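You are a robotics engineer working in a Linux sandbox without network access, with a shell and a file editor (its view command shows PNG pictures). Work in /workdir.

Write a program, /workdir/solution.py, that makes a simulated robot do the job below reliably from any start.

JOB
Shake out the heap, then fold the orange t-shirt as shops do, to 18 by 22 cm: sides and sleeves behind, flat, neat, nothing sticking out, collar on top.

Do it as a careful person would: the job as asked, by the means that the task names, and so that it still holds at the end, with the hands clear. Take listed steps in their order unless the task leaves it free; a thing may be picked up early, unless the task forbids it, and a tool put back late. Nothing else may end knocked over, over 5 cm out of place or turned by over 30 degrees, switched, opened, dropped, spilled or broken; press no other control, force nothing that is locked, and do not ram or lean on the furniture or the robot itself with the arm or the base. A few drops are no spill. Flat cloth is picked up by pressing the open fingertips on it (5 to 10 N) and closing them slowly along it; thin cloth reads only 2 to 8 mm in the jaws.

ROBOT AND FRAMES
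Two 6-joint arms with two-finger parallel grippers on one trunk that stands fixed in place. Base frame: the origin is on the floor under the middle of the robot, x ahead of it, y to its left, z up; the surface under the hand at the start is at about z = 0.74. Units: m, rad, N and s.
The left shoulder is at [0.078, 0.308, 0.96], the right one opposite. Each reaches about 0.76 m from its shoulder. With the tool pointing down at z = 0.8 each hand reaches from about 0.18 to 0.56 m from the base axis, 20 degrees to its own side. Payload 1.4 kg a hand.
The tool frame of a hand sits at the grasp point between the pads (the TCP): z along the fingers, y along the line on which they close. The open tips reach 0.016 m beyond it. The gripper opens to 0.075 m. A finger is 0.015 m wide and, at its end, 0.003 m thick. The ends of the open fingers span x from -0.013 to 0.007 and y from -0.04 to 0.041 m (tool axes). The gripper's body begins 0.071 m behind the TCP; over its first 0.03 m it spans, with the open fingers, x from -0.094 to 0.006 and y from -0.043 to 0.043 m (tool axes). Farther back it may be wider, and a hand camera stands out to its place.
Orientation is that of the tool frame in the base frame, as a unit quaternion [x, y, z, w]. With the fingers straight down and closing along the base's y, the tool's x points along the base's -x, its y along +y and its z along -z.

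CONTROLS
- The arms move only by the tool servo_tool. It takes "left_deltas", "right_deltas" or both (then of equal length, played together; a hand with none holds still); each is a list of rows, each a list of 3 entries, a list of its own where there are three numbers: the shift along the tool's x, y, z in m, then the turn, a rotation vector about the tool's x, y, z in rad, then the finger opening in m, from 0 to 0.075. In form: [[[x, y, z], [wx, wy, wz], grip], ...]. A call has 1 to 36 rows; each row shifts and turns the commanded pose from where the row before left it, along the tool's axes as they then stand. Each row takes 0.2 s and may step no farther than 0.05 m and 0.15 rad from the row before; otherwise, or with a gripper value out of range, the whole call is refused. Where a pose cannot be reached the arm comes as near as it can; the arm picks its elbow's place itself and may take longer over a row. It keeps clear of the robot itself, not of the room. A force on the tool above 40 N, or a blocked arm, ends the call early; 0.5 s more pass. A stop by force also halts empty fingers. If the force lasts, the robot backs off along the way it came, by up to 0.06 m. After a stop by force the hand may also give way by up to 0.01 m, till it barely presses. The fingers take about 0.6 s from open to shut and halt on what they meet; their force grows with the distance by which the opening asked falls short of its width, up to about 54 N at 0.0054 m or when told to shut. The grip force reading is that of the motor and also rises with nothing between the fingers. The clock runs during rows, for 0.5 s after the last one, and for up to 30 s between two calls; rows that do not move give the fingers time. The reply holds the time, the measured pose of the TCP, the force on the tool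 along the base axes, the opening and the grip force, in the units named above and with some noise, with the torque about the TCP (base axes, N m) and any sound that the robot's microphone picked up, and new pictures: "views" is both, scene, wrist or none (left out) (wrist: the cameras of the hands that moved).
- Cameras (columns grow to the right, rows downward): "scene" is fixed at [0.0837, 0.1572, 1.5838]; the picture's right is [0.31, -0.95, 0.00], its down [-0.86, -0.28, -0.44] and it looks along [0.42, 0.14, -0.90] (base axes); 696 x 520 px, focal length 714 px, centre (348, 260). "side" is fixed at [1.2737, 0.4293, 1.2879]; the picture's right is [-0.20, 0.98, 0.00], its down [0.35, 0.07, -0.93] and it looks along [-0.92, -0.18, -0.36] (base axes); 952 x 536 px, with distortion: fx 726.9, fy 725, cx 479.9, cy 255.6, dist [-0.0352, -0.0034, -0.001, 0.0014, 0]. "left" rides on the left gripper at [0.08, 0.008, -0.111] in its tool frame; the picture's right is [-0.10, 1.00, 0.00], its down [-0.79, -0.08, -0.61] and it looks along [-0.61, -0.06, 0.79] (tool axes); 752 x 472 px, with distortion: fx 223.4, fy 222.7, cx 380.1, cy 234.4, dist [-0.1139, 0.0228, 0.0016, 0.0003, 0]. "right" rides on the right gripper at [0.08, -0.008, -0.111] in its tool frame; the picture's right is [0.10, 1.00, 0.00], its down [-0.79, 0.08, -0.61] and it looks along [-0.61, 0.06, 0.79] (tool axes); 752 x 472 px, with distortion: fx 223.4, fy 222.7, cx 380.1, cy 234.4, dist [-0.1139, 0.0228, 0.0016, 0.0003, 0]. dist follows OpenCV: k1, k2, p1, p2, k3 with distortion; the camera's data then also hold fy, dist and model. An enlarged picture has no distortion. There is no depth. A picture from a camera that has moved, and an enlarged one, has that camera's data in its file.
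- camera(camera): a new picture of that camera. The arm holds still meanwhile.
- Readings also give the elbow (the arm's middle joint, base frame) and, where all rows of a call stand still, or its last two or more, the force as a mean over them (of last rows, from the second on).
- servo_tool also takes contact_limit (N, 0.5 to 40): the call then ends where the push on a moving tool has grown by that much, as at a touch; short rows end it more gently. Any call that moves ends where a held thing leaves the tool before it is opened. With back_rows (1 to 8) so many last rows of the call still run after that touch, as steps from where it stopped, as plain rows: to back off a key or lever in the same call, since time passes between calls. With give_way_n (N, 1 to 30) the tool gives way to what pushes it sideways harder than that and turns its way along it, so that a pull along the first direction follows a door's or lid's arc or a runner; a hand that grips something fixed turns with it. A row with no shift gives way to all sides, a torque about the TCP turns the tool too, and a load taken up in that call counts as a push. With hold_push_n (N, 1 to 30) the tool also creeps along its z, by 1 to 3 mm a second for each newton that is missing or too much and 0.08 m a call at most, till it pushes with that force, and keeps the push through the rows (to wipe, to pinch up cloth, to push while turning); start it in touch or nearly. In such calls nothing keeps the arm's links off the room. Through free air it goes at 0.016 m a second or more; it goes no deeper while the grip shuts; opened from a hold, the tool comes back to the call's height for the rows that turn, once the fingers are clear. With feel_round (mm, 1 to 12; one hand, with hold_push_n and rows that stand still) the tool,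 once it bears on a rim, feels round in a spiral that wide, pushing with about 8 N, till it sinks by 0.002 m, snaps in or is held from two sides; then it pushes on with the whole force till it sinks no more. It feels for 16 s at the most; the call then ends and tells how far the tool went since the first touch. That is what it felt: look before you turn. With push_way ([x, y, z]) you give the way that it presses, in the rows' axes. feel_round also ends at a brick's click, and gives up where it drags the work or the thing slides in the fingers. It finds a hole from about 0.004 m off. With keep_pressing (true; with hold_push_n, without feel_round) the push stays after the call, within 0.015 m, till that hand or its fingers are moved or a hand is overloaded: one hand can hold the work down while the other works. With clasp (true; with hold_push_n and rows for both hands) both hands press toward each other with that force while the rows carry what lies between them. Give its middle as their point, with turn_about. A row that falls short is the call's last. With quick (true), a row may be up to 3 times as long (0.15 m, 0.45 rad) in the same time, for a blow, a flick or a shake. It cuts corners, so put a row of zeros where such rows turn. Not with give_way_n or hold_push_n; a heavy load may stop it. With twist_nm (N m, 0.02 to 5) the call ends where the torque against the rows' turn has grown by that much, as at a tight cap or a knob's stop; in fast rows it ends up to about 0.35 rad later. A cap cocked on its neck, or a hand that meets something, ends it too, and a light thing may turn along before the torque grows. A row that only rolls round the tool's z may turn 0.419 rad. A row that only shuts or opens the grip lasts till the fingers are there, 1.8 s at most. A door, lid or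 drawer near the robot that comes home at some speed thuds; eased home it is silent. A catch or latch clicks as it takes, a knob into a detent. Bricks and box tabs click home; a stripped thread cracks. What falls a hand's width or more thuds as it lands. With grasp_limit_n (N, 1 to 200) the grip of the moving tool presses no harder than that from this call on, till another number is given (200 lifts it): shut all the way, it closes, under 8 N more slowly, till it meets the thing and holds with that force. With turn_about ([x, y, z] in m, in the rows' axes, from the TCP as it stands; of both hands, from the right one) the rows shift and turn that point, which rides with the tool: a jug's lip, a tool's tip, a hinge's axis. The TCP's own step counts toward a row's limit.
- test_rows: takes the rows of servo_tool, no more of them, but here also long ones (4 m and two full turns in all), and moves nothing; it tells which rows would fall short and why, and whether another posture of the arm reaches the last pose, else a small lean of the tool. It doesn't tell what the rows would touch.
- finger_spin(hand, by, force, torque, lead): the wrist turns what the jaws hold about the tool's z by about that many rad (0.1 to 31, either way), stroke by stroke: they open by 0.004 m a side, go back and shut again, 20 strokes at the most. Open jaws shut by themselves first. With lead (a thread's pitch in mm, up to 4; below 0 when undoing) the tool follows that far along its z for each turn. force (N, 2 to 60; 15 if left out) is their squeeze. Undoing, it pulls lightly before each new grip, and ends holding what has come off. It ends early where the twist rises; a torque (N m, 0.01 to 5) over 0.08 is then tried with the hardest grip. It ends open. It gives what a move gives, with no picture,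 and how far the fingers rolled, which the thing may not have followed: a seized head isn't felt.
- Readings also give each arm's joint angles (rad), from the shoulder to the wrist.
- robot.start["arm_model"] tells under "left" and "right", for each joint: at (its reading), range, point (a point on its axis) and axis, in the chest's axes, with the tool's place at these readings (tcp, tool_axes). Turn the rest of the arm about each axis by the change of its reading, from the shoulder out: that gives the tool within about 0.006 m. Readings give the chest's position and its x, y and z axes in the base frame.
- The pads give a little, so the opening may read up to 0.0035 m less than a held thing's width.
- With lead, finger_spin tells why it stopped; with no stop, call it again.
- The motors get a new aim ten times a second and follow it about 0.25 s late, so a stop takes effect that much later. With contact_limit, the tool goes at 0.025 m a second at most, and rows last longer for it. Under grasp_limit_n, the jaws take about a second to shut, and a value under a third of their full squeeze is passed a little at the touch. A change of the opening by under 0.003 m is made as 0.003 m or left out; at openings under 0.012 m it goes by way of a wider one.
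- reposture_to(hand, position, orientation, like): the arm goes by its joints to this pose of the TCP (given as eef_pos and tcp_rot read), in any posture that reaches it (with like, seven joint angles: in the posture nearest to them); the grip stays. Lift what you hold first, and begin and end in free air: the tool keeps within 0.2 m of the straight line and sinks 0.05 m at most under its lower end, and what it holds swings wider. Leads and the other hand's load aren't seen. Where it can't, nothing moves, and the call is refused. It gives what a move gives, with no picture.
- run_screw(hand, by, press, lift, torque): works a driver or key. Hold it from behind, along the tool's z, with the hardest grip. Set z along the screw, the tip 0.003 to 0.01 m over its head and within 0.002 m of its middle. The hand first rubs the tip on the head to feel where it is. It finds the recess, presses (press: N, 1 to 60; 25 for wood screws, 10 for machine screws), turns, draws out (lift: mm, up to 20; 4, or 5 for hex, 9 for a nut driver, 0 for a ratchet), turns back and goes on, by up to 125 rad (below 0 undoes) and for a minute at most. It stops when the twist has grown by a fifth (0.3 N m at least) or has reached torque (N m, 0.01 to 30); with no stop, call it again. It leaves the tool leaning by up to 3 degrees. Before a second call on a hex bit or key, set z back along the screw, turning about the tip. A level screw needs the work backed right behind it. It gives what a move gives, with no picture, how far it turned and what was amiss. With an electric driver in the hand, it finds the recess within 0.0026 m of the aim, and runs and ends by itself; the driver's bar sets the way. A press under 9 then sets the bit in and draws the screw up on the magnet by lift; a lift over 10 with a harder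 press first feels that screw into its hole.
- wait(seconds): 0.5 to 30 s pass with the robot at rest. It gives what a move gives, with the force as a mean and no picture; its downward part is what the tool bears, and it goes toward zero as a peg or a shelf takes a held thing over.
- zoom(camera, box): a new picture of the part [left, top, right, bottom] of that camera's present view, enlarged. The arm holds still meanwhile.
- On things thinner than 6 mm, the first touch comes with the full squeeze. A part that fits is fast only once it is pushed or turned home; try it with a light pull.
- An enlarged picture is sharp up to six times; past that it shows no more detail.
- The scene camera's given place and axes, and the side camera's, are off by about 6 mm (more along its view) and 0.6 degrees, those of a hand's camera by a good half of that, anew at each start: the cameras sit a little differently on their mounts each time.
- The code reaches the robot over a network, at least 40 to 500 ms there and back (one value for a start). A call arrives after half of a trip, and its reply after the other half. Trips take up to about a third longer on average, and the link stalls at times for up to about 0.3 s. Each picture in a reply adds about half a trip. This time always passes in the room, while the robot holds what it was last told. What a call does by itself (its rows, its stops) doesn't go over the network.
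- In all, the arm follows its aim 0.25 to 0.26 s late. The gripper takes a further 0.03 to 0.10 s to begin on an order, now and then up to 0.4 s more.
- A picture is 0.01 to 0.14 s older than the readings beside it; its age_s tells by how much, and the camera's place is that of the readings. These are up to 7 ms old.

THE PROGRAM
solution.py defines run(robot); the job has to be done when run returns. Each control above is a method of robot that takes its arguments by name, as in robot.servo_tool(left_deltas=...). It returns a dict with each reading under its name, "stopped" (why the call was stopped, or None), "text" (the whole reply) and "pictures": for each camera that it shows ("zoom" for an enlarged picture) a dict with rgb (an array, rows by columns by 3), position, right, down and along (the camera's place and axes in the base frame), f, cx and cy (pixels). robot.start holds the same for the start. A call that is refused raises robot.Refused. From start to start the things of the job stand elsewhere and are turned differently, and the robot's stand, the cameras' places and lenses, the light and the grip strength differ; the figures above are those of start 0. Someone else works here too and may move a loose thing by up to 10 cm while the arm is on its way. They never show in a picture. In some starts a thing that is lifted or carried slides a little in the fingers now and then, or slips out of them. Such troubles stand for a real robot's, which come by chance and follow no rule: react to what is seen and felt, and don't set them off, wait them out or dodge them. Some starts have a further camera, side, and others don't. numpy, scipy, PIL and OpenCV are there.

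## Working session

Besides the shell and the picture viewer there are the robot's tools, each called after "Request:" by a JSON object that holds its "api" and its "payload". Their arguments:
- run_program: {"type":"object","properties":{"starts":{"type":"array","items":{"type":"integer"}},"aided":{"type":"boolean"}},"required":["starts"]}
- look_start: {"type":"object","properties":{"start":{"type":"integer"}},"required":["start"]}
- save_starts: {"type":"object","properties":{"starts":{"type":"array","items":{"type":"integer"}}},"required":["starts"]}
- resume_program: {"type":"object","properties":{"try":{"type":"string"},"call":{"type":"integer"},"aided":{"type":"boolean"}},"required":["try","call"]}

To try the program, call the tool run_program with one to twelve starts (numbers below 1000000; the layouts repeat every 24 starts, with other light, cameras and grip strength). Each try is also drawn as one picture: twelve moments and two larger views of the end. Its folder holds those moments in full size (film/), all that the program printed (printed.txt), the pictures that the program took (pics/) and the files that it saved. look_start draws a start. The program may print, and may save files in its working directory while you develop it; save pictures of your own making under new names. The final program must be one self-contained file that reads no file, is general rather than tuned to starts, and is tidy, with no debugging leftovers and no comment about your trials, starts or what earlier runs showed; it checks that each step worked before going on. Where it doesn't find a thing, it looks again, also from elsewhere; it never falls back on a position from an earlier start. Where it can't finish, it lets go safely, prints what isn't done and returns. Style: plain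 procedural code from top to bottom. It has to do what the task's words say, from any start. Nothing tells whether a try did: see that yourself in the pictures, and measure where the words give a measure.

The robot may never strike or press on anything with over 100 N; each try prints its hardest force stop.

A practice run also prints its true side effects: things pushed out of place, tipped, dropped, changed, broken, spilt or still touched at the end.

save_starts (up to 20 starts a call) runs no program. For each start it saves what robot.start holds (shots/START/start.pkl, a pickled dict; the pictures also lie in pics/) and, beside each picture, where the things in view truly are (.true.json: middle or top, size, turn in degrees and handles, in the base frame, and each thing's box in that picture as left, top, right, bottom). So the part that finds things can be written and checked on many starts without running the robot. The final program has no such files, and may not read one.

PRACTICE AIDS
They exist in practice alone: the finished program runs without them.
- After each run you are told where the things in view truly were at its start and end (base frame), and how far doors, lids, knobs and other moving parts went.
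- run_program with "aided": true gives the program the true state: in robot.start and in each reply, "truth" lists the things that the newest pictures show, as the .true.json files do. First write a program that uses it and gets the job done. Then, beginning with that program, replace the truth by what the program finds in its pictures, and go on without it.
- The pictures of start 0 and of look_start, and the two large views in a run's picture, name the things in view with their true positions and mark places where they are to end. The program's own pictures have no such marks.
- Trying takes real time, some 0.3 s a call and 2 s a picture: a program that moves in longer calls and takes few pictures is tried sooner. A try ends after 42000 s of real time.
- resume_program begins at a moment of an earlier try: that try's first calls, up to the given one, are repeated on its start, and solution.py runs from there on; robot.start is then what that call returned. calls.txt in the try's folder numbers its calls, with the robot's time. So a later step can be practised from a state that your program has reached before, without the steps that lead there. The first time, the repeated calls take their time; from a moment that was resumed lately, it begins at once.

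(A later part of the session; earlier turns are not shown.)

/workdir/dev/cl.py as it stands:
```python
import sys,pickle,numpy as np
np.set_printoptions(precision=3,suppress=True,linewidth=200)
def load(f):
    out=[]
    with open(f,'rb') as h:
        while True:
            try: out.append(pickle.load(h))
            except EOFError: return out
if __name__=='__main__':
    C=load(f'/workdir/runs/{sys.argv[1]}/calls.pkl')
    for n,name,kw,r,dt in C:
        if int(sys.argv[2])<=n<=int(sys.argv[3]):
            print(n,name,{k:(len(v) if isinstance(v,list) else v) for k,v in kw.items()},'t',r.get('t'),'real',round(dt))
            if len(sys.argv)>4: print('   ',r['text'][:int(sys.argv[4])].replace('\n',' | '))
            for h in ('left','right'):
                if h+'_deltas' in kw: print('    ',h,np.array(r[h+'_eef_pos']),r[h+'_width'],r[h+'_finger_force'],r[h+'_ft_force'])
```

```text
truly, at the end (base frame, m): orange t-shirt middle [0.411, -0.03, 0.753], its own corners (two of the hem, then the upper outer ends) [[0.44, -0.289, 0.747], [0.328, -0.053, 0.766], [0.434, 0.148, 0.776], [0.314, -0.091, 0.741]], the middle of its top edge [0.348, 0.095, 0.744], 44% lying open; red mailer left inner wall middle [0.29, -0.208, 0.741], turned to 0.0 degrees (shut 90.0, open 0.0); red mailer left wall top middle [0.29, -0.243, 0.741], turned to 0.0 degrees (shut 90.0, open 0.0); red mailer left lid wing middle [0.461, -0.299, 0.741], turned to -0.0 degrees (shut 90.0, open 0.0); red mailer left outer wall middle [0.29, -0.279, 0.741], turned to -0.0 degrees (shut 90.0, open 0.0); red mailer left back ear middle [0.375, -0.291, 0.741], turned to 0.0 degrees (shut 90.0, open 0.0); enamel basin middle [0.602, 0.005, 0.78], turned -85.0 degrees; red mailer left front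 ear middle [0.205, -0.291, 0.741], turned to -0.0 degrees (shut 90.0, open 0.0); red mailer lid middle [0.461, -0.4, 0.741], turned to 0.0 degrees (shut 90.0, open 0.0); red mailer tuck flap middle [0.543, -0.4, 0.741], turned to 0.0 degrees (shut 90.0, open 0.0); red mailer back wall middle [0.377, -0.4, 0.741], turned to -0.0 degrees (shut 90.0, open 0.0); leaflet middle [0.679, -0.43, 0.873], turned -90.0 degrees; red mailer middle [0.29, -0.4, 0.741], turned -90.0 degrees; red mailer front wall middle [0.204, -0.4, 0.741], turned to -0.0 degrees (shut 90.0, open 0.0); red mailer right lid wing middle [0.461, -0.501, 0.741], turned to 0.0 degrees (shut 90.0, open 0.0); red mailer right back ear middle [0.375, -0.509, 0.741], turned to -0.0 degrees (shut 90.0, open 0.0)
truly, parts that move: red mailer left inner wall turns from 90 (shut) to 0 (open) degrees: 0 at the start, 0 to 0 on the way, 0 at the end; red mailer left wall top turns from 90 (shut) to 0 (open) degrees: 0 at the start, 0 to 0 on the way, 0 at the end; red mailer left outer wall turns from 90 (shut) to 0 (open) degrees: -0 at the start, -0 to -0 on the way, -0 at the end; red mailer left front ear turns from 90 (shut) to 0 (open) degrees: -0 at the start, -0 to -0 on the way, -0 at the end; red mailer left back ear turns from 90 (shut) to 0 (open) degrees: 0 at the start, 0 to 0 on the way, 0 at the end; red mailer left lid wing turns from 90 (shut) to 0 (open) degrees: 0 at the start, 0 to 0 on the way, -0 at the end; red mailer back wall turns from 90 (shut) to 0 (open) degrees: -0 at the start, -0 to -0 on the way, -0 at the end; red mailer front wall turns from 90 (shut) to 0 (open) degrees: 0 at the start, 0 to 0 on the way, -0 at the end
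Traceback (most recent call last):
  File "solution.py", line 1005, in run
    fold(robot, hold_by_side(robot))
                ~~~~~~~~~~~~^^^^^^^
  File "solution.py", line 743, in hold_by_side
    width = shake_spread(robot, pair(0.42, 0.31, 1.22, 0.27, 0.04))
  File "solution.py", line 681, in shake_spread
    move(robot, {hand: above(hand, 0.13) for hand in HANDS}, poses)
    ~~~~^^^^^^^^^^^^^^^^^^^^^^^^^^^^^^^^^^^^^^^^^^^^^^^^^^^^^^^^^^^
  File "solution.py", line 161, in move
    raise Setback(reply["stopped"] or "a hand fell short of its aim")
<run_path>.Setback: a hand fell short of its aim

During handling of the above exception, another exception occurred:

Traceback (most recent call last):
  File "solution.py", line 1011, in run
    let_go(robot, HANDS)
    ~~~~~~^^^^^^^^^^^^^^
  File "solution.py", line 550, in let_go
    move(robot, {hand: to(opening=0.04) for hand in hands}, {hand: above(hand, rise) for hand in hands}, lag=0.06)
    ~~~~^^^^^^^^^^^^^^^^^^^^^^^^^^^^^^^^^^^^^^^^^^^^^^^^^^^^^^^^^^^^^^^^^^^^^^^^^^^^^^^^^^^^^^^^^^^^^^^^^^^^^^^^^^
  File "solution.py", line 161, in move
    raise Setback(reply["stopped"] or "a hand fell short of its aim")
<run_path>.Setback: stopped in row 2 (left hand): the arm was blocked (arm near the other arm); the commanded pose is now the measured one

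start 60: the program ran to its end; ended at 274 s after 111 calls; force stops 1, the hardest at 40 N; side effects: none; picture: runs/014_start60/film.png
truly, at the start (base frame, m): orange t-shirt middle [0.373, 0.319, 0.772], its own corners (two of the hem, then the upper outer ends) [[0.294, 0.315, 0.741], [0.366, 0.324, 0.741], [0.422, 0.221, 0.741], [0.318, 0.396, 0.741]], the middle of its top edge [0.457, 0.297, 0.745], 21% lying open; red mailer left inner wall middle [0.29, -0.208, 0.741], turned to 0.0 degrees (shut 90.0, open 0.0); red mailer left wall top middle [0.29, -0.243, 0.741], turned to 0.0 degrees (shut 90.0, open 0.0); red mailer left outer wall middle [0.29, -0.279, 0.741], turned to -0.0 degrees (shut 90.0, open 0.0); red mailer left front ear middle [0.205, -0.291, 0.741], turned to -0.0 degrees (shut 90.0, open 0.0); red mailer left back ear middle [0.375, -0.291, 0.741], turned to 0.0 degrees (shut 90.0, open 0.0); enamel basin middle [0.593, -0.023, 0.78], turned -75.0 degrees; red mailer left lid wing middle [0.461, -0.299, 0.741], turned to 0.0 degrees (shut 90.0, open 0.0)
truly, at the end (base frame, m): orange t-shirt middle [0.421, 0.024, 0.764], its own corners (two of the hem, then the upper outer ends) [[0.366, -0.037, 0.753], [0.463, -0.17, 0.742], [0.302, -0.064, 0.747], [0.456, 0.207, 0.758]], the middle of its top edge [0.386, 0.167, 0.743], 37% lying open; red mailer left inner wall middle [0.29, -0.208, 0.741], turned to 0.0 degrees (shut 90.0, open 0.0); red mailer left wall top middle [0.29, -0.243, 0.741], turned to 0.0 degrees (shut 90.0, open 0.0); red mailer left lid wing middle [0.461, -0.299, 0.741], turned to 0.0 degrees (shut 90.0, open 0.0); red mailer left outer wall middle [0.29, -0.279, 0.741], turned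 to -0.0 degrees (shut 90.0, open 0.0); red mailer left back ear middle [0.375, -0.291, 0.741], turned to 0.0 degrees (shut 90.0, open 0.0); enamel basin middle [0.596, -0.026, 0.78], turned -75.0 degrees; red mailer left front ear middle [0.205, -0.291, 0.741], turned to -0.0 degrees (shut 90.0, open 0.0); red mailer lid middle [0.461, -0.4, 0.741], turned to -0.0 degrees (shut 90.0, open 0.0); red mailer tuck flap middle [0.543, -0.4, 0.741], turned to -0.0 degrees (shut 90.0, open 0.0); red mailer back wall middle [0.377, -0.4, 0.741], turned to -0.0 degrees (shut 90.0, open 0.0); leaflet middle [0.679, -0.43, 0.873], turned -90.0 degrees; red mailer middle [0.29, -0.4, 0.741], turned -90.0 degrees; red mailer right lid wing middle [0.461, -0.501, 0.741], turned to 0.0 degrees (shut 90.0, open 0.0); red mailer front wall middle [0.204, -0.4, 0.741], turned to 0.0 degrees (shut 90.0, open 0.0)
truly, parts that move: red mailer left inner wall turns from 90 (shut) to 0 (open) degrees: 0 at the start, 0 to 0 on the way, 0 at the end; red mailer left wall top turns from 90 (shut) to 0 (open) degrees: 0 at the start, 0 to 0 on the way, 0 at the end; red mailer left outer wall turns from 90 (shut) to 0 (open) degrees: -0 at the start, -0 to -0 on the way, -0 at the end; red mailer left front ear turns from 90 (shut) to 0 (open) degrees: -0 at the start, -0 to -0 on the way, -0 at the end; red mailer left back ear turns from 90 (shut) to 0 (open) degrees: 0 at the start, 0 to 0 on the way, 0 at the end; red mailer left lid wing turns from 90 (shut) to 0 (open) degrees: 0 at the start, 0 to 0 on the way, 0 at the end; red mailer back wall turns from 90 (shut) to 0 (open) degrees: -0 at the start, -0 to -0 on the way, -0 at the end; red mailer front wall turns from 90 (shut)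 to 0 (open) degrees: 0 at the start, 0 to 0 on the way, 0 at the end

start 61: the program crashed; ended at 255 s after 111 calls; force stops 0; side effects: none; picture: runs/014_start61/film.png
truly, at the start (base frame, m): orange t-shirt middle [0.473, 0.269, 0.772], its own corners (two of the hem, then the upper outer ends) [[0.394, 0.265, 0.741], [0.466, 0.273, 0.741], [0.522, 0.171, 0.741], [0.418, 0.346, 0.741]], the middle of its top edge [0.557, 0.247, 0.745], 21% lying open; red mailer left inner wall middle [0.39, -0.258, 0.741], turned to 0.0 degrees (shut 90.0, open 0.0); red mailer left wall top middle [0.39, -0.293, 0.741], turned to 0.0 degrees (shut 90.0, open 0.0); red mailer left front ear middle [0.305, -0.341, 0.741], turned to -0.0 degrees (shut 90.0, open 0.0); red mailer left outer wall middle [0.39, -0.329, 0.741], turned to -0.0 degrees (shut 90.0, open 0.0)
truly, at the end (base frame, m): orange t-shirt middle [0.428, -0.061, 0.754], its own corners (two of the hem, then the upper outer ends) [[0.454, -0.272, 0.742], [0.403, -0.044, 0.787], [0.441, 0.09, 0.77], [0.281, -0.1, 0.741]], the middle of its top edge [0.444, 0.066, 0.742], 40% lying open; red mailer left inner wall middle [0.39, -0.258, 0.741], turned to 0.0 degrees (shut 90.0, open 0.0); red mailer left wall top middle [0.39, -0.293, 0.741], turned to 0.0 degrees (shut 90.0, open 0.0); red mailer left back ear middle [0.475, -0.341, 0.741], turned to 0.0 degrees (shut 90.0, open 0.0); red mailer left outer wall middle [0.39, -0.329, 0.741], turned to -0.0 degrees (shut 90.0, open 0.0); red mailer left lid wing middle [0.561, -0.349, 0.741], turned to 0.0 degrees (shut 90.0, open 0.0); red mailer left front ear middle [0.305, -0.341, 0.741], turned to -0.0 degrees (shut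 90.0, open 0.0); red mailer back wall middle [0.477, -0.45, 0.741], turned to -0.0 degrees (shut 90.0, open 0.0); red mailer middle [0.39, -0.45, 0.741], turned -90.0 degrees; enamel basin middle [0.717, -0.061, 0.78], turned -92.0 degrees; red mailer lid middle [0.561, -0.45, 0.741], turned to 0.0 degrees (shut 90.0, open 0.0); red mailer front wall middle [0.304, -0.45, 0.741], turned to -0.0 degrees (shut 90.0, open 0.0); red mailer tuck flap middle [0.643, -0.45, 0.741], turned to 0.0 degrees (shut 90.0, open 0.0)
truly, parts that move: red mailer left inner wall turns from 90 (shut) to 0 (open) degrees: 0 at the start, 0 to 0 on the way, 0 at the end; red mailer left wall top turns from 90 (shut) to 0 (open) degrees: 0 at the start, 0 to 0 on the way, 0 at the end; red mailer left front ear turns from 90 (shut) to 0 (open) degrees: -0 at the start, -0 to -0 on the way, -0 at the end; red mailer left outer wall turns from 90 (shut) to 0 (open) degrees: -0 at the start, -0 to -0 on the way, -0 at the end; red mailer left back ear turns from 90 (shut) to 0 (open) degrees: 0 at the start, 0 to 0 on the way, 0 at the end; red mailer front wall turns from 90 (shut) to 0 (open) degrees: 0 at the start, 0 to 0 on the way, -0 at the end; red mailer left lid wing turns from 90 (shut) to 0 (open) degrees: 0 at the start, 0 to 0 on the way, 0 at the end; red mailer back wall turns from 90 (shut) to 0 (open) degrees: -0 at the start, -0 to -0 on the way, -0 at the end
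Traceback (most recent call last):
  File "solution.py", line 1005, in run
    fold(robot, hold_by_side(robot))
                ~~~~~~~~~~~~^^^^^^^
  File "solution.py", line 743, in hold_by_side
    width = shake_spread(robot, pair(0.42, 0.31, 1.22, 0.27, 0.04))
  File "solution.py", line 681, in shake_spread
    move(robot, {hand: above(hand, 0.13) for hand in HANDS}, poses)
    ~~~~^^^^^^^^^^^^^^^^^^^^^^^^^^^^^^^^^^^^^^^^^^^^^^^^^^^^^^^^^^^
  File "solution.py", line 161, in move
    raise Setback(reply["stopped"] or "a hand fell short of its aim")
<run_path>.Setback: a hand fell short of its aim

During handling of the above exception, another exception occurred:

Traceback (most recent call last):
  File "solution.py", line 1012, in run
    if time.time() - DEV['t0'] > 6500: look(robot, OVERVIEW); return  #dev
                                       ~~~~^^^^^^^^^^^^^^^^^
  File "solution.py", line 614, in look
    views = views_of(move(robot, rise, poses, poses, views="both", **BRISK))
                     ~~~~^^^^^^^^^^^^^^^^^^^^^^^^^^^^^^^^^^^^^^^^^^^^^^^^^^
  File "solution.py", line 161, in move
    raise Setback(reply["stopped"] or "a hand fell short of its aim")
<run_path>.Setback: a hand fell short of its aim

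start 62: the program ran to its end; ended at 274 s after 116 calls; force stops 0; side effects: none; picture: runs/014_start62/film.png
truly, at the start (base frame, m): orange t-shirt middle [0.423, 0.269, 0.772], its own corners (two of the hem, then the upper outer ends) [[0.344, 0.265, 0.741], [0.416, 0.274, 0.741], [0.472, 0.171, 0.741], [0.368, 0.346, 0.741]], the middle of its top edge [0.507, 0.247, 0.745], 21% lying open; red mailer left back ear middle [0.425, -0.341, 0.741], turned to 0.0 degrees (shut 90.0, open 0.0); red mailer left wall top middle [0.34, -0.293, 0.741], turned to 0.0 degrees (shut 90.0, open 0.0); red mailer left outer wall middle [0.34, -0.329, 0.741], turned to -0.0 degrees (shut 90.0, open 0.0); red mailer left inner wall middle [0.34, -0.258, 0.741], turned to 0.0 degrees (shut 90.0, open 0.0); red mailer left lid wing middle [0.511, -0.349, 0.741], turned to 0.0 degrees (shut 90.0, open 0.0); red mailer left front ear middle [0.255, -0.341, 0.741], turned to -0.0 degrees (shut 90.0, open 0.0); red mailer back wall middle [0.427, -0.45, 0.741], turned to -0.0 degrees (shut 90.0, open 0.0); red mailer middle [0.34, -0.45, 0.741], turned -90.0 degrees; red mailer lid middle [0.511, -0.45, 0.741], turned to -0.0 degrees (shut 90.0, open 0.0); red mailer front wall middle [0.254, -0.45, 0.741], turned to 0.0 degrees (shut 90.0, open 0.0); red mailer tuck flap middle [0.593, -0.45, 0.741], turned to -0.0 degrees (shut 90.0, open 0.0); red mailer right back ear middle [0.425, -0.559, 0.741], turned to 0.0 degrees (shut 90.0, open 0.0); red mailer right lid wing middle [0.511, -0.551, 0.741], turned to 0.0 degrees (shut 90.0, open 0.0); red mailer right outer wall middle [0.34, -0.571, 0.741], turned to -0.0 degrees (shut 90.0, open 0.0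); red mailer right front ear middle [0.255, -0.559, 0.741], turned to -0.0 degrees (shut 90.0, open 0.0)
truly, at the end (base frame, m): orange t-shirt middle [0.425, 0.278, 0.75], its own corners (two of the hem, then the upper outer ends) [[0.469, 0.095, 0.763], [0.346, 0.076, 0.742], [0.282, 0.361, 0.741], [0.464, 0.359, 0.745]], the middle of its top edge [0.447, 0.452, 0.744], 62% lying open; red mailer left inner wall middle [0.34, -0.258, 0.741], turned to 0.0 degrees (shut 90.0, open 0.0); red mailer left wall top middle [0.34, -0.293, 0.741], turned to 0.0 degrees (shut 90.0, open 0.0); red mailer left outer wall middle [0.34, -0.329, 0.741], turned to -0.0 degrees (shut 90.0, open 0.0); red mailer left front ear middle [0.255, -0.341, 0.741], turned to -0.0 degrees (shut 90.0, open 0.0); red mailer left back ear middle [0.425, -0.341, 0.741], turned to 0.0 degrees (shut 90.0, open 0.0)
truly, parts that move: red mailer left back ear turns from 90 (shut) to 0 (open) degrees: 0 at the start, 0 to 0 on the way, 0 at the end; red mailer left wall top turns from 90 (shut) to 0 (open) degrees: 0 at the start, 0 to 0 on the way, 0 at the end; red mailer left outer wall turns from 90 (shut) to 0 (open) degrees: -0 at the start, -0 to -0 on the way, -0 at the end; red mailer left inner wall turns from 90 (shut) to 0 (open) degrees: 0 at the start, 0 to 0 on the way, 0 at the end; red mailer left lid wing turns from 90 (shut) to 0 (open) degrees: 0 at the start, 0 to 0 on the way, 0 at the end; red mailer left front ear turns from 90 (shut) to 0 (open) degrees: -0 at the start, -0 to -0 on the way, -0 at the end; red mailer back wall turns from 90 (shut) to 0 (open) degrees: -0 at the start, -0 to -0 on the way, -0 at the end; red mailer lid turns from 90 (shut) to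 0 (open) degrees: -0 at the start, -0 to -0 on the way, -0 at the end

start 63: the program ran to its end; ended at 339 s after 146 calls; force stops 0; side effects: boat tee is still touched; picture: runs/014_start63/film.png
truly, at the start (base frame, m): orange t-shirt middle [0.373, 0.319, 0.772], its own corners (two of the hem, then the upper outer ends) [[0.294, 0.315, 0.741], [0.366, 0.324, 0.741], [0.422, 0.221, 0.741], [0.318, 0.396, 0.741]], the middle of its top edge [0.457, 0.297, 0.745], 21% lying open; red mailer left inner wall middle [0.29, -0.208, 0.741], turned to 0.0 degrees (shut 90.0, open 0.0); red mailer left wall top middle [0.29, -0.243, 0.741], turned to 0.0 degrees (shut 90.0, open 0.0); enamel basin middle [0.587, -0.022, 0.78], turned -90.0 degrees; red mailer left outer wall middle [0.29, -0.279, 0.741], turned to -0.0 degrees (shut 90.0, open 0.0); red mailer left front ear middle [0.205, -0.291, 0.741], turned to -0.0 degrees (shut 90.0, open 0.0); red mailer left back ear middle [0.375, -0.291, 0.741], turned to 0.0 degrees (shut 90.0, open 0.0); red mailer left lid wing middle [0.461, -0.299, 0.741], turned to 0.0 degrees (shut 90.0, open 0.0)
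truly, at the end (base frame, m): orange t-shirt middle [0.448, 0.011, 0.788], its own corners (two of the hem, then the upper outer ends) [[0.413, -0.156, 0.753], [0.389, -0.105, 0.741], [0.389, 0.15, 0.741], [0.384, 0.024, 0.741]], the middle of its top edge [0.473, 0.189, 0.817], 27% lying open; enamel basin middle [0.633, -0.045, 0.78], turned -99.0 degrees; red mailer left inner wall middle [0.29, -0.208, 0.741], turned to 0.0 degrees (shut 90.0, open 0.0); red mailer left wall top middle [0.29, -0.243, 0.741], turned to 0.0 degrees (shut 90.0, open 0.0); red mailer left outer wall middle [0.29, -0.279, 0.741], turned to -0.0 degrees (shut 90.0, open 0.0); red mailer left front ear middle [0.205, -0.291, 0.741], turned to -0.0 degrees (shut 90.0, open 0.0); red mailer middle [0.29, -0.4, 0.741], turned -90.0 degrees; leaflet middle [0.679, -0.43, 0.873], turned -90.0 degrees; red mailer front wall middle [0.204, -0.4, 0.741], turned to 0.0 degrees (shut 90.0, open 0.0)
truly, parts that move: red mailer left inner wall turns from 90 (shut) to 0 (open) degrees: 0 at the start, 0 to 0 on the way, 0 at the end; red mailer left wall top turns from 90 (shut) to 0 (open) degrees: 0 at the start, 0 to 0 on the way, 0 at the end; red mailer left outer wall turns from 90 (shut) to 0 (open) degrees: -0 at the start, -0 to -0 on the way, -0 at the end; red mailer left front ear turns from 90 (shut) to 0 (open) degrees: -0 at the start, -0 to -0 on the way, -0 at the end; red mailer left back ear turns from 90 (shut) to 0 (open) degrees: 0 at the start, 0 to 0 on the way, 0 at the end; red mailer left lid wing turns from 90 (shut) to 0 (open) degrees: 0 at the start, 0 to 0 on the way, 0 at the end; red mailer back wall turns from 90 (shut) to 0 (open) degrees: -0 at the start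, -0 to -0 on the way, -0 at the end; red mailer front wall turns from 90 (shut) to 0 (open) degrees: 0 at the start, 0 to 0 on the way, 0 at the end
```

```bash
cd /workdir/runs && for n in 52 53 54 55 56 57; do echo "=== $n"; grep -E "SETBACK|STOPPED|SHORT| pair | side |->|hang|print|toggle|flat\?|strip|END|AGAIN|CAP|hem'" 014_start$n/log.txt | sed -E 's/ open ([0-9.]+) top ([0-9.]+) \[.*/ o\1/' | cut -c1-190; done
```

```text
=== 52
[0 t0] {'drag2': True, 'hem': False, 'lean': 0.25, 'shorten': 0.005, 'aside': 0.012, 'landing': 0.055, 'arch': 0.17}
[22 t54.7] pair [(3, 0.021), (1, 0.03)] 0.4883 [0.325 0.104] [ 0.304 -0.139] len 0.2437 [ 0.296 -0.079] False o0.38
[22 t54.7]   -> {'left': (-1, -0.6)} True
[24 t56.6] SHORT 
[24 t58.4] SETBACK a hand fell short of its aim
[25 t58.4] SHORT 
[28 t65.0] STOPPED stopped in row 2 (left hand): the force on the tool passed its limit at 40 N (the readings are from after the stop); the commanded pose is now the measured one
[35 t80.4] STOPPED stopped in row 3 (right hand): the force on the tool passed its limit at 40 N (the readings are from after the stop); the commanded pose is now the measured one
[39 t90.3] pair [(3, 0.03), (2, 0.083)] 0.4286 [0.216 0.117] [ 0.257 -0.232] len 0.3508 [0.214 0.114] False o0.54
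[39 t90.3]   -> {'right': (-1, 0.8)} True
[47 t104.1] side [(3, 0.036), (0, 0.024)] 0.3582
[48 t105.3] hang [(3, 0.037), (0, 0.025)]
[48 t105.3]   print left 0 0
[49 t109.5] toggle o0.64
[56 t126.0] side [(2, 0.076), (1, 0.035)] 0.3153
[57 t127.0] hang [(2, 0.077), (1, 0.033)]
[57 t127.0]   print left 490 41
[63 t142.3] SETBACK the shirt doesn't lie as it should
[77 t175.9] pair [(3, 0.018), (1, 0.03)] 0.4141 [0.289 0.132] [ 0.314 -0.108] len 0.2409 [0.286 0.038] False o0.43
[77 t175.9]   -> {'left': (-1, -0.6)} True
[79 t177.6] SHORT 
[79 t179.0] SETBACK a hand fell short of its aim
[93 t213.5] pair [(3, 0.024), (1, 0.028)] 0.433 [0.35  0.105] [ 0.336 -0.145] len 0.2499 [ 0.326 -0.018] False o0.33
[93 t213.5]   -> {'left': (-1, 0)} False
[95 t215.3] SHORT 
[95 t216.7] SETBACK a hand fell short of its aim
[114 t257.0] pair [(3, 0.025), (1, 0.019)] 0.5014 [0.38  0.153] [ 0.326 -0.076] len 0.2354 [ 0.326 -0.076] False o0.31
[114 t257.0]   -> {'left': (-1, 0)} False
[116 t258.7] SHORT 
[116 t260.8] SETBACK a hand fell short of its aim
=== 53
[0 t0] {'drag2': False, 'hem': True, 'lean': 0.45, 'shorten': 0.005, 'aside': 0.012, 'landing': 0.055, 'arch': 0.17}
[23 t61.7] pair [(3, 0.099), (1, 0.031)] 0.4699 [0.454 0.283] [0.317 0.007] len 0.308 [0.315 0.012] False o0.3
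[23 t61.7]   -> {'left': (-1, -0.6)} True
[31 t78.3] side [(2, 0.034), (1, 0.025)] 0.3533
[32 t79.8] hang [(2, 0.034), (1, 0.026)]
[32 t79.8]   print left 106 52
[38 t103.4] SETBACK no cloth is where it was expected
[55 t144.8] pair [(4, 0.069), (0, 0.041)] 0.4976 [0.362 0.27 ] [ 0.288 -0.027] len 0.3059 [ 0.286 -0.02 ] False o0.4
[55 t144.8]   -> {'left': (-1, -0.6)} True
[62 t160.2] side [(1, 0.036), (0, 0.041)] 0.3226
[63 t161.4] hang [(1, 0.038), (0, 0.04)]
[63 t161.4]   print left 0 395
[68 t179.4] SETBACK no cloth is where it was expected
[83 t216.8] pair [(2, 0.046), (0, 0.032)] 0.4718 [0.346 0.164] [ 0.288 -0.055] len 0.2264 [ 0.286 -0.045] False o0.38
[83 t216.8]   -> {'left': (-1, -0.6)} True
[90 t232.4] side [(3, 0.027), (0, 0.03)] 0.3264
[91 t233.7] hang [(3, 0.029), (0, 0.03)]
[91 t233.7]   print left 0 0
[92 t238.2] toggle o0.49
[99 t255.6] side [(2, 0.057), (1, 0.012)] 0.3245
[100 t256.8] hang [(2, 0.058), (1, 0.011)]
[100 t256.8]   print left 116 355
[105 t279.3]   flat? [0.359 0.23 ] 93 hem [0.107 0.063] sleeve [0.158 0.276] armpit [0.106 0.19 ] top [-0.04  0.39] area 0.0726
[114 t302.0]   flat? [0.343 0.202] 89 hem [0.169 0.027] sleeve [0.191 0.356] armpit [0.134 0.19 ] top [-0.023  0.421] area 0.1005
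[116 t305.1] CAP
=== 54
[0 t0] {'drag2': False, 'hem': False, 'lean': 0.25, 'shorten': 0.02, 'aside': 0.004, 'landing': 0.03, 'arch': 0.28}
[23 t62.2] pair [(3, 0.108), (1, 0.018)] 0.4867 [0.452 0.279] [ 0.35  -0.021] len 0.3165 [ 0.348 -0.016] False o0.25
[23 t62.2]   -> {'left': (-1, 0)} False
[25 t64.1] SHORT 
[25 t66.0] SETBACK a hand fell short of its aim
[41 t102.8] pair [(3, 0.034), (1, 0.021)] 0.4694 [0.393 0.199] [ 0.316 -0.012] len 0.2249 [ 0.315 -0.005] False o0.34
[41 t102.8]   -> {'left': (-1, -0.6)} True
[48 t117.4] side [(2, 0.036), (1, 0.018)] 0.3251
[49 t118.5] hang [(2, 0.038), (1, 0.017)]
[49 t118.5]   print left 0 46
[55 t134.6] SETBACK the shirt doesn't lie as it should
[69 t169.7] pair [(3, 0.102), (1, 0.022)] 0.4173 [0.388 0.204] [0.292 0.005] len 0.2208 [0.29  0.012] False o0.35
[69 t169.7]   -> {'left': (-1, -0.6)} True
[76 t184.0] side [(2, 0.027), (1, 0.018)] 0.3241
[77 t185.1] hang [(2, 0.028), (1, 0.018)]
[77 t185.1]   print left 0 272
[83 t201.3]   flat? [0.309 0.235] 76 hem [0.188 0.098] sleeve [0.2   0.258] armpit [0.154 0.19 ] top [0.021 0.382] area 0.0869
[83 t201.3] SETBACK the hands can't reach the cloth
[98 t237.1] pair [(4, 0.031), (0, 0.05)] 0.4715 [0.373 0.232] [ 0.276 -0.045] len 0.2937 [ 0.274 -0.042] False o0.41
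[98 t237.1]   -> {'left': (-1, -0.6)} True
[105 t251.6] side [(1, 0.049), (0, 0.056)] 0.3188
[106 t252.7] hang [(1, 0.048), (0, 0.055)]
[106 t252.7]   print left 0 0
[107 t257.2] toggle o0.49
[117 t276.2] side [(2, 0.036), (3, 0.048)] 0.4201
[120 t283.7] pair [(2, 0.034), (3, 0.05)] 0.4073 [0.277 0.189] [ 0.263 -0.108] len 0.2971 [0.254 0.006] False o0.51
[120 t283.7]   -> {'right': (-1, 0.8)} True
[126 t296.5] side [(2, 0.038), (1, 0.026)] 0.2928
[127 t297.5] hang [(2, 0.039), (1, 0.026)]
[127 t297.5]   print left 330 19
[133 t313.4] SETBACK the shirt doesn't lie as it should
=== 55
[0 t0] {'drag2': True, 'hem': False, 'lean': 0.45, 'shorten': 0.02, 'aside': 0.004, 'landing': 0.03, 'arch': 0.28}
[24 t68.7] pair [(2, 0.023), (0, 0.026)] 0.5351 [0.365 0.147] [ 0.323 -0.069] len 0.2204 [ 0.32  -0.049] False o0.35
[24 t68.7]   -> {'left': (-1, -0.6)} True
[26 t71.5] SHORT 
[27 t74.1] SHORT 
[31 t80.6] SHORT 
[34 t85.8] SHORT 
[35 t87.4] SHORT 
[37 t92.5] SETBACK the fingers catch no cloth
[41 t101.0] STOPPED stopped in row 6 (left hand): the force on the tool passed its limit at 40 N (the readings are from after the stop); the commanded pose is now the measured one
[58 t146.0] pair [(4, 0.088), (0, 0.03)] 0.4764 [0.389 0.236] [ 0.32  -0.004] len 0.2498 [0.317 0.008] False o0.33
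[58 t146.0]   -> {'left': (-1, -0.6)} True
[65 t163.2] side [(1, 0.012), (0, 0.034)] 0.3241
[66 t164.6] hang [(1, 0.012), (0, 0.033)]
[66 t164.6]   print left 0 14
[67 t169.5] toggle o0.59
[72 t186.6] side [(4, 0.053), (3, 0.033)] 0.2552
[76 t196.2] pair [(4, 0.073), (3, 0.063)] 0.2744 [0.252 0.135] [ 0.239 -0.139] len 0.2747 [ 0.214 -0.044] False o0.46
[76 t196.2]   -> {'left': (-0.5, 1)} False
[86 t219.4] pair [(2, 0.05), (3, 0.065)] 0.4121 [0.298 0.238] [ 0.252 -0.052] len 0.294 [ 0.252 -0.047] False o0.52
[86 t219.4]   -> {'right': (-1, 0.8)} True
[92 t234.8] side [(2, 0.045), (1, 0.025)] 0.2888
[93 t236.2] hang [(2, 0.044), (1, 0.025)]
[93 t236.2]   print left 645 215
[99 t256.5] SETBACK the shirt doesn't lie as it should
=== 56
[0 t0] {'drag2': True, 'hem': True, 'lean': 0.25, 'shorten': 0.005, 'aside': 0.004, 'landing': 0.03, 'arch': 0.17}
[23 t55.1] pair [(3, 0.019), (2, 0.016)] 0.5083 [0.254 0.218] [ 0.234 -0.075] len 0.2935 [ 0.232 -0.067] True o0.62
[23 t55.1]   -> {'right': (-1, 0.8)} True
[32 t70.4] side [(3, 0.031), (0, 0.03)] 0.3819
[33 t71.4] hang [(3, 0.031), (0, 0.03)]
[33 t71.4]   print left 0 0
[34 t75.5] toggle o0.61
[43 t93.6] side [(2, 0.051), (1, 0.028)] 0.3761
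[44 t94.8] hang [(2, 0.051), (1, 0.028)]
[44 t94.8]   print left 85 0
[49 t109.3]   flat? [0.372 0.187] 86 hem [0.111 0.043] sleeve [0.191 0.34 ] armpit [0.115 0.19 ] top [-0.001  0.436] area 0.0924
[58 t134.1]   flat? [0.355 0.198] 91 hem [0.142 0.033] sleeve [0.188 0.357] armpit [0.124 0.19 ] top [-0.013  0.441] area 0.098
[66 t153.1]   flat? [0.358 0.191] 92 hem [0.135 0.017] sleeve [0.187 0.355] armpit [0.127 0.19 ] top [-0.02   0.436] area 0.0966
[71 t163.4] strip [0.387 0.199] 97 0.4303
[76 t173.8] SHORT right hand out of reach, approached as far as the arm can: row 1 (row 1: the arm would meet the other arm; short by 0.027 m and 0.0 rad)
[76 t174.7] SETBACK a hand fell short of its aim
[77 t174.7] SHORT right hand out of reach, approached as far as the arm can: row 3 (row 3: the arm would meet the other arm; short by 0.004 m and 0.0 rad)
[78 t176.1] SHORT 
[78 t177.3] SETBACK a hand fell short of its aim
[92 t211.0] pair [(3, 0.075), (1, 0.045)] 0.448 [0.364 0.195] [ 0.291 -0.019] len 0.226 [ 0.29  -0.016] False o0.38
[92 t211.0]   -> {'left': (-1, -0.6)} True
[99 t225.0] side [(2, 0.03), (1, 0.047)] 0.3258
[100 t226.1] hang [(2, 0.031), (1, 0.047)]
[100 t226.1]   print left 0 0
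[101 t230.2] toggle o0.56
[109 t250.1] side [(3, 0.075), (0, 0.094)] 0.3578
[110 t251.3] hang [(3, 0.077), (0, 0.096)]
[110 t251.3]   print left 0 0
[111 t255.4] toggle o0.44
[115 t268.6] SETBACK a hand fell short of its aim
[117 t270.1] SHORT right hand out of reach, approached as far as the arm can: row 6 (row 6: joint 4 at its end (1 is at the shoulder); short by 0.011 m and 0.052 rad)
[117 t271.9] SETBACK a hand fell short of its aim
[125 t292.2] SETBACK the hands can't reach the cloth
=== 57
[0 t0] {'drag2': False, 'hem': False, 'lean': 0.45, 'shorten': 0.005, 'aside': 0.004, 'landing': 0.055, 'arch': 0.17}
[23 t77.9] pair [(2, 0.02), (3, 0.023)] 0.5106 [0.247 0.193] [ 0.246 -0.107] len 0.3 [0.242 0.022] False o0.58
[23 t77.9]   -> {'right': (-1, 0.8)} True
[31 t96.0] side [(2, 0.018), (1, 0.039)] 0.3579
[32 t97.4] hang [(2, 0.018), (1, 0.037)]
[32 t97.4]   print left 1209 111
[39 t119.3] SETBACK no cloth is where it was expected
[55 t165.5] pair [(4, 0.067), (0, 0.021)] 0.5128 [0.367 0.248] [ 0.316 -0.052] len 0.3042 [ 0.315 -0.046] False o0.37
[55 t165.5]   -> {'left': (-1, -0.6)} True
[62 t186.8] side [(1, 0.017), (0, 0.028)] 0.3182
[63 t188.3] hang [(1, 0.018), (0, 0.027)]
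[63 t188.3]   print left 0 270
[69 t209.1] SETBACK the shirt doesn't lie as it should
[86 t257.0] pair [(2, 0.031), (0, 0.009)] 0.5101 [0.347 0.165] [ 0.29  -0.049] len 0.2215 [ 0.286 -0.015] False o0.4
[86 t257.0]   -> {'left': (-1, -0.6)} True
[94 t275.8] side [(3, 0.024), (0, 0.017)] 0.3514
[95 t277.2] hang [(3, 0.024), (0, 0.015)]
[95 t277.2]   print left 0 0
[96 t282.1] toggle o0.5
[105 t303.5] side [(2, 0.042), (1, 0.046)] 0.3804
[106 t305.1] hang [(2, 0.042), (1, 0.041)]
[106 t305.1]   print left 788 13
[111 t319.1] CAP
```

```bash
cd /workdir/runs && for n in 58 59 60 61 62 63; do echo "=== $n"; grep -E "SETBACK|STOPPED|SHORT| pair | side |->|hang|print|toggle|flat\?|strip|END|AGAIN|CAP|hem'" 014_start$n/log.txt | sed -E 's/ open ([0-9.]+) top ([0-9.]+) \[.*/ o\1/' | cut -c1-190; done
```

```text
=== 58
[0 t0] {'drag2': False, 'hem': False, 'lean': 0.25, 'shorten': 0.02, 'aside': 0.004, 'landing': 0.055, 'arch': 0.28}
[23 t58.6] pair [(3, 0.041), (1, 0.028)] 0.4797 [0.444 0.274] [ 0.35  -0.037] len 0.3247 [ 0.348 -0.015] False o0.32
[23 t58.6]   -> {'left': (-1, 0)} False
[25 t60.5] SHORT 
[25 t62.1] SETBACK a hand fell short of its aim
[39 t96.8] pair [(3, 0.067), (1, 0.028)] 0.4565 [0.388 0.169] [ 0.33  -0.049] len 0.2252 [ 0.328 -0.042] False o0.32
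[39 t96.8]   -> {'left': (-1, 0)} False
[41 t98.8] SHORT 
[41 t100.5] SETBACK a hand fell short of its aim
[56 t135.9] pair [(3, 0.119), (1, 0.041)] 0.481 [0.44  0.279] [ 0.318 -0.011] len 0.3142 [ 0.316 -0.006] False o0.32
[56 t135.9]   -> {'left': (-1, -0.6)} True
[61 t148.2] SHORT 
[61 t149.3] SETBACK a hand fell short of its aim
[62 t149.3] SHORT 
[66 t163.2] SETBACK a hand fell short of its aim
[82 t199.7] pair [(1, 0.089), (3, 0.056)] 0.3874 [0.325 0.23 ] [0.32  0.021] len 0.2089 [0.306 0.156] True o0.39
[82 t199.7]   -> {'left': (-1, 0.6)} False
[90 t217.3] pair [(2, 0.033), (3, 0.062)] 0.4344 [0.285 0.149] [ 0.316 -0.166] len 0.3167 [0.284 0.136] False o0.43
[90 t217.3]   -> {'left': (-1, -0.6)} True
[92 t219.3] SHORT 
[92 t221.3] SETBACK a hand fell short of its aim
[114 t273.0] pair [(2, 0.017), (0, 0.031)] 0.4816 [0.325 0.124] [ 0.294 -0.146] len 0.271 [ 0.284 -0.124] False o0.41
[114 t273.0]   -> {'left': (-1, -0.6)} True
[116 t274.9] SHORT 
[116 t277.2] SETBACK a hand fell short of its aim
[117 t277.2] SHORT 
=== 59
[0 t0] {'drag2': True, 'hem': True, 'lean': 0.45, 'shorten': 0.02, 'aside': 0.004, 'landing': 0.055, 'arch': 0.28}
[23 t65.0] pair [(3, 0.052), (1, 0.027)] 0.4722 [0.444 0.271] [ 0.326 -0.027] len 0.3198 [ 0.324 -0.016] False o0.31
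[23 t65.0]   -> {'left': (-1, -0.6)} True
[26 t70.0] SHORT 
[29 t74.4] SHORT 
[29 t75.5] SETBACK a hand fell short of its aim
[44 t115.4] pair [(3, 0.033), (1, 0.023)] 0.4068 [0.396 0.1  ] [ 0.414 -0.135] len 0.2355 [0.362 0.   ] False o0.23
[44 t115.4]   -> {'left': (-1, 0)} False
[46 t117.8] SHORT 
[46 t119.5] SETBACK a hand fell short of its aim
[50 t127.3] STOPPED stopped in row 6 (left hand): the force on the tool passed its limit at 40 N (the readings are from after the stop); the commanded pose is now the measured one
[62 t160.2] pair [(3, 0.026), (2, 0.024)] 0.4789 [0.244 0.185] [ 0.23  -0.105] len 0.2899 [ 0.228 -0.098] False o0.55
[62 t160.2]   -> {'right': (-1, 0.8)} True
[70 t177.5] side [(3, 0.018), (0, 0.03)] 0.3514
[71 t178.9] hang [(3, 0.019), (0, 0.03)]
[71 t178.9]   print left 0 0
[72 t183.7] toggle o0.54
[79 t201.8] side [(2, 0.026), (1, 0.032)] 0.3236
[80 t203.1] hang [(2, 0.029), (1, 0.031)]
[80 t203.1]   print left 347 14
[85 t226.5] SETBACK no cloth is where it was expected
[102 t268.5] pair [(4, 0.017), (0, 0.026)] 0.4768 [0.344 0.225] [ 0.308 -0.033] len 0.2601 [ 0.306 -0.029] True o0.37
[102 t268.5]   -> {'left': (-1, 0.6)} False
[111 t287.2] pair [(2, 0.02), (0, 0.024)] 0.5001 [0.323 0.15 ] [ 0.305 -0.067] len 0.2175 [ 0.302 -0.004] False o0.38
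[111 t287.2]   -> {'left': (-1, -0.6)} True
[115 t295.6] SHORT 
[115 t297.8] SETBACK a hand fell short of its aim
[116 t297.8] STOPPED stopped in row 2 (left hand): the arm was blocked (arm near the other arm); the commanded pose is now the measured one
[116 t297.8] SHORT 
=== 60
[0 t0] {'drag2': True, 'hem': False, 'lean': 0.25, 'shorten': 0.005, 'aside': 0.012, 'landing': 0.03, 'arch': 0.17}
[23 t62.0] pair [(3, 0.049), (1, 0.023)] 0.4844 [0.373 0.177] [ 0.323 -0.039] len 0.2221 [ 0.322 -0.012] False o0.34
[23 t62.0]   -> {'left': (-1, -0.6)} True
[25 t64.3] SHORT 
[25 t66.1] SETBACK a hand fell short of its aim
[41 t107.3] pair [(3, 0.019), (1, 0.028)] 0.4843 [0.341 0.117] [ 0.339 -0.106] len 0.2228 [ 0.326 -0.014] False o0.34
[41 t107.3]   -> {'left': (-1, 0)} False
[45 t115.1] SHORT right hand out of reach, approached as far as the arm can: row 5 (row 5: the arm would meet the other arm; short by 0.027 m and 0.052 rad)
[45 t116.9] SETBACK a hand fell short of its aim
[49 t124.5] STOPPED stopped in row 3 (left hand): the force on the tool passed its limit at 40 N (the readings are from after the stop); the commanded pose is now the measured one
[60 t154.1] SETBACK the left hand holds no cloth
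[75 t193.1] pair [(3, 0.006), (2, 0.044)] 0.4648 [0.261 0.149] [ 0.301 -0.147] len 0.2991 [0.258 0.126] False o0.48
[75 t193.1]   -> {'right': (-1, 0.8)} True
[84 t209.7] side [(3, 0.011), (0, 0.029)] 0.3794
[85 t210.8] hang [(3, 0.012), (0, 0.027)]
[85 t210.8]   print left 0 0
[86 t215.3] toggle o0.6
[88 t220.9] SETBACK no cloth is where it was expected
[104 t261.0] pair [(3, 0.039), (1, 0.068)] 0.4722 [0.354 0.16 ] [ 0.299 -0.057] len 0.224 [ 0.298 -0.046] False o0.38
[104 t261.0]   -> {'left': (-1, -0.6)} True
[107 t265.8] SHORT 
[108 t267.3] SHORT 
[108 t268.8] SETBACK a hand fell short of its aim
[110 t270.4] STOPPED stopped in row 4 (left hand): the arm was blocked; the commanded pose is now the measured one
[110 t271.8] SETBACK stopped in row 4 (left hand): the arm was blocked; the commanded pose is now the measured one
=== 61
[0 t0] {'drag2': False, 'hem': False, 'lean': 0.45, 'shorten': 0.005, 'aside': 0.012, 'landing': 0.03, 'arch': 0.17}
[23 t59.2] pair [(3, 0.044), (1, 0.033)] 0.464 [0.376 0.179] [ 0.325 -0.035] len 0.2199 [ 0.324 -0.014] False o0.35
[23 t59.2]   -> {'left': (-1, -0.6)} True
[25 t61.1] SHORT 
[25 t63.4] SETBACK a hand fell short of its aim
[42 t101.8] pair [(3, 0.023), (1, 0.02)] 0.5175 [0.307 0.149] [ 0.268 -0.073] len 0.2257 [ 0.266 -0.058] False o0.46
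[42 t101.8]   -> {'left': (-1, -0.6)} True
[49 t116.6] side [(2, 0.015), (1, 0.043)] 0.3264
[50 t117.7] hang [(2, 0.015), (1, 0.044)]
[50 t117.7]   print left 0 32
[51 t122.1] toggle o0.6
[53 t126.9] SETBACK no cloth is where it was expected
[70 t164.6] pair [(2, 0.099), (0, 0.032)] 0.4883 [0.406 0.214] [0.325 0.01 ] len 0.2194 [0.324 0.014] False o0.31
[70 t164.6]   -> {'left': (-1, -0.6)} True
[77 t178.8] side [(1, 0.022), (0, 0.045)] 0.3167
[78 t180.0] hang [(1, 0.021), (0, 0.047)]
[78 t180.0]   print left 0 283
[84 t197.6] SETBACK the shirt doesn't lie as it should
[105 t243.4] pair [(2, 0.038), (0, 0.037)] 0.5042 [0.368 0.135] [ 0.318 -0.039] len 0.1813 [ 0.314 -0.025] False o0.33
[105 t243.4]   -> {'left': (-1, -0.6)} True
[107 t245.8] SHORT 
[109 t251.0] SHORT 
[109 t252.6] SETBACK a hand fell short of its aim
[110 t252.6] SHORT 
[111 t253.9] SHORT 
=== 62
[0 t0] {'drag2': False, 'hem': True, 'lean': 0.25, 'shorten': 0.02, 'aside': 0.012, 'landing': 0.03, 'arch': 0.28}
[24 t58.9] pair [(3, 0.063), (1, 0.027)] 0.4779 [0.435 0.273] [ 0.313 -0.009] len 0.3076 [ 0.312 -0.006] False o0.31
[24 t58.9]   -> {'left': (-1, -0.6)} True
[28 t65.9] STOPPED stopped in row 12 (left hand): the held thing left the tool; the commanded pose is now the measured one
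[28 t69.5] SETBACK stopped in row 12 (left hand): the held thing left the tool; the commanded pose is now the measured one
[44 t105.6] pair [(3, 0.017), (2, 0.019)] 0.4582 [0.278 0.197] [ 0.263 -0.091] len 0.2884 [ 0.262 -0.072] False o0.55
[44 t105.6]   -> {'right': (-1, 0.8)} True
[51 t119.6] side [(3, 0.008), (0, 0.029)] 0.3206
[52 t120.7] hang [(3, 0.009), (0, 0.03)]
[52 t120.7]   print left 0 0
[53 t125.1] toggle o0.54
[60 t141.1] side [(2, 0.022), (1, 0.034)] 0.3213
[61 t142.1] hang [(2, 0.02), (1, 0.037)]
[61 t142.1]   print left 0 0
[62 t146.4] toggle o0.5
[70 t164.1] side [(3, 0.049), (0, 0.029)] 0.3455
[71 t165.3] hang [(3, 0.05), (0, 0.032)]
[71 t165.3]   print left 0 0
[72 t169.6] toggle o0.53
[80 t184.8] side [(2, 0.016), (1, 0.045)] 0.3487
[81 t185.9] hang [(2, 0.016), (1, 0.046)]
[81 t185.9]   print left 0 0
[82 t190.2] toggle o0.56
[90 t207.6] side [(3, 0.074), (0, 0.034)] 0.3467
[91 t208.8] hang [(3, 0.077), (0, 0.034)]
[91 t208.8]   print left 0 0
[92 t213.2] toggle o0.46
[100 t230.1] side [(2, 0.017), (1, 0.1)] 0.3535
[101 t231.4] hang [(2, 0.017), (1, 0.103)]
[101 t231.4]   print left 0 0
[102 t235.7] toggle o0.48
[109 t257.3] side [(3, 0.058), (0, 0.007)] 0.3233
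[110 t258.4] hang [(3, 0.058), (0, 0.008)]
[110 t258.4]   print left 0 0
[111 t262.8] toggle o0.55
[114 t270.1] SETBACK the shirt doesn't come to hang by its side
=== 63
[0 t0] {'drag2': True, 'hem': False, 'lean': 0.45, 'shorten': 0.02, 'aside': 0.012, 'landing': 0.055, 'arch': 0.28}
[22 t59.3] pair [(3, 0.021), (1, 0.065)] 0.4345 [0.365 0.079] [ 0.345 -0.143] len 0.2233 [ 0.342 -0.126] False o0.29
[22 t59.3]   -> {'left': (-1, 0)} False
[24 t61.3] SHORT 
[24 t63.1] SETBACK a hand fell short of its aim
[40 t100.9] pair [(3, 0.019), (2, 0.017)] 0.4835 [0.26  0.209] [ 0.237 -0.091] len 0.3009 [ 0.236 -0.076] False o0.56
[40 t100.9]   -> {'right': (-1, 0.8)} True
[47 t114.8] side [(3, 0.007), (0, 0.036)] 0.3242
[48 t116.0] hang [(3, 0.005), (0, 0.038)]
[48 t116.0]   print left 0 0
[49 t120.5] toggle o0.58
[51 t124.9] SETBACK no cloth is where it was expected
[68 t163.9] pair [(3, 0.025), (1, 0.021)] 0.4687 [0.326 0.178] [ 0.264 -0.037] len 0.2233 [ 0.262 -0.025] False o0.41
[68 t163.9]   -> {'left': (-1, -0.6)} True
[76 t179.4] side [(2, 0.023), (1, 0.057)] 0.3488
[77 t180.5] hang [(2, 0.023), (1, 0.059)]
[77 t180.5]   print left 0 0
[78 t184.8] toggle o0.45
[86 t201.2] side [(3, 0.06), (0, 0.07)] 0.3556
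[87 t202.3] hang [(3, 0.063), (0, 0.072)]
[87 t202.3]   print left 0 0
[88 t206.6] toggle o0.47
[95 t223.0] side [(2, 0.033), (1, 0.045)] 0.324
[96 t224.3] hang [(2, 0.034), (1, 0.046)]
[96 t224.3]   print left 523 174
[102 t242.0] SETBACK no cloth is where it was expected
[119 t280.1] pair [(4, 0.034), (1, 0.044)] 0.4683 [0.387 0.138] [ 0.421 -0.125] len 0.2649 [0.374 0.086] False o0.26
[119 t280.1]   -> {'right': (-1, 0)} False
[127 t295.9] pair [(4, 0.035), (0, 0.136)] 0.3048 [0.303 0.076] [ 0.367 -0.14 ] len 0.2248 [0.301 0.068] False o0.33
[127 t295.9]   -> {'left': (-0.5, 1)} False
[138 t322.7] pair [(4, 0.02), (0, 0.149)] 0.3129 [0.363 0.132] [ 0.374 -0.132] len 0.2642 [0.36 0.02] False o0.28
[138 t322.7]   -> {'left': (-0.5, 1)} False
[146 t336.0] CAP
```

```bash
cd /workdir/dev && python snaps.py a.png 6 0.8 '014_start*' 'near.look' 0.1 0.72 0.05 0.78 && python - <<'EOF'
import cv2; print(cv2.imread('/workdir/view/a.png').shape)
EOF
```

```text
(744, 1752, 3)
```

View /workdir/view/a.png

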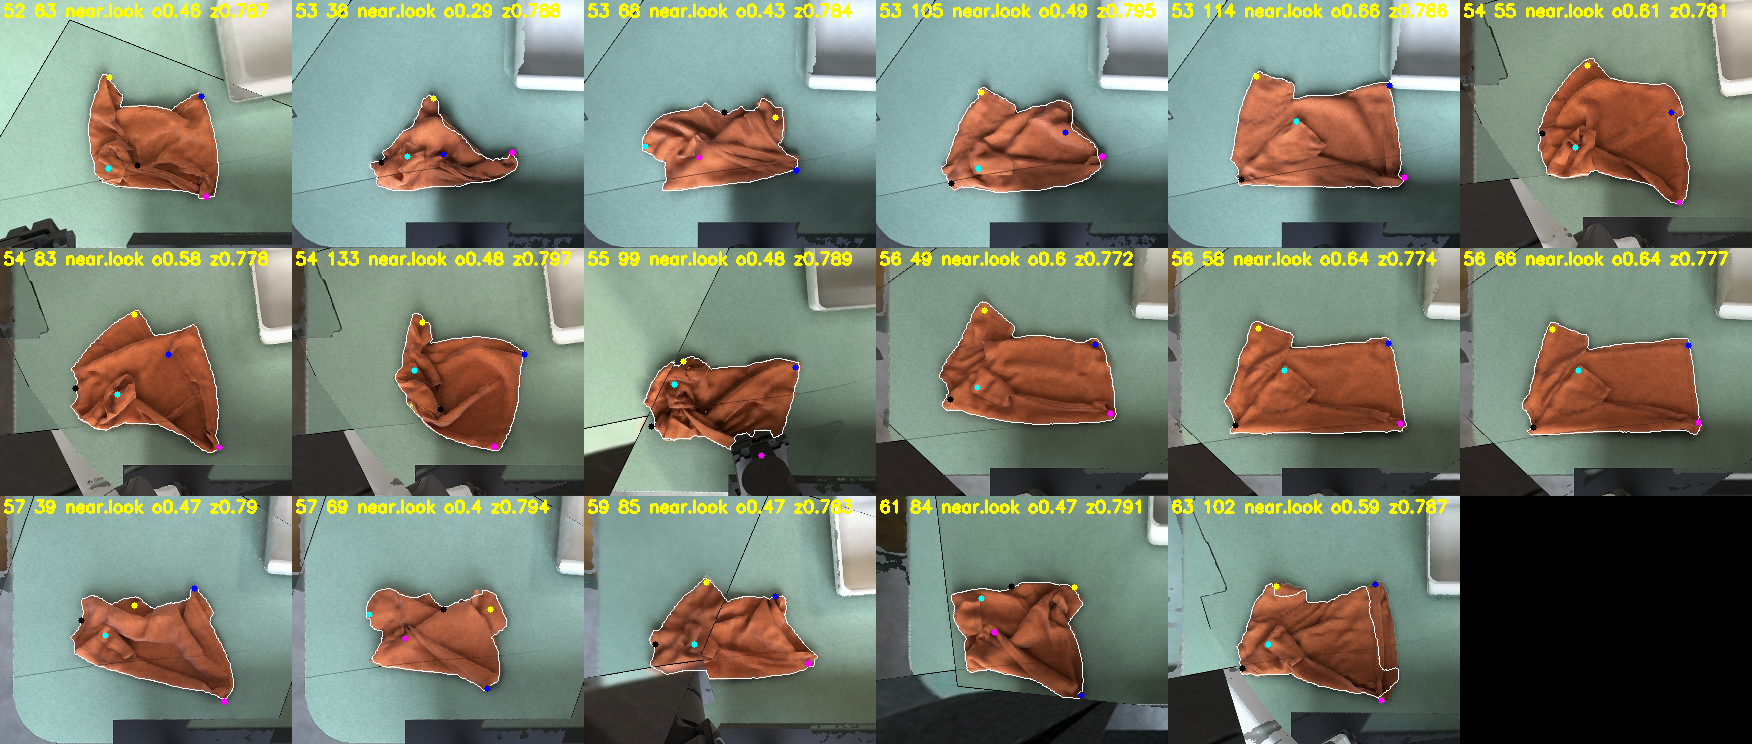

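```bash
cd /workdir/dev && python snaps.py a.png 6 0.8 '014_start*' 'lay.laid' 0.1 0.72 0.05 0.78; python snaps.py b.png 7 0.7 '014_start*' 'pair.look' 0.1 0.66 -0.32 0.42; python snaps.py c.png 7 0.7 '014_start*' 'toggle.look' 0.1 0.66 -0.1 0.64
```

```text
(no output)
```

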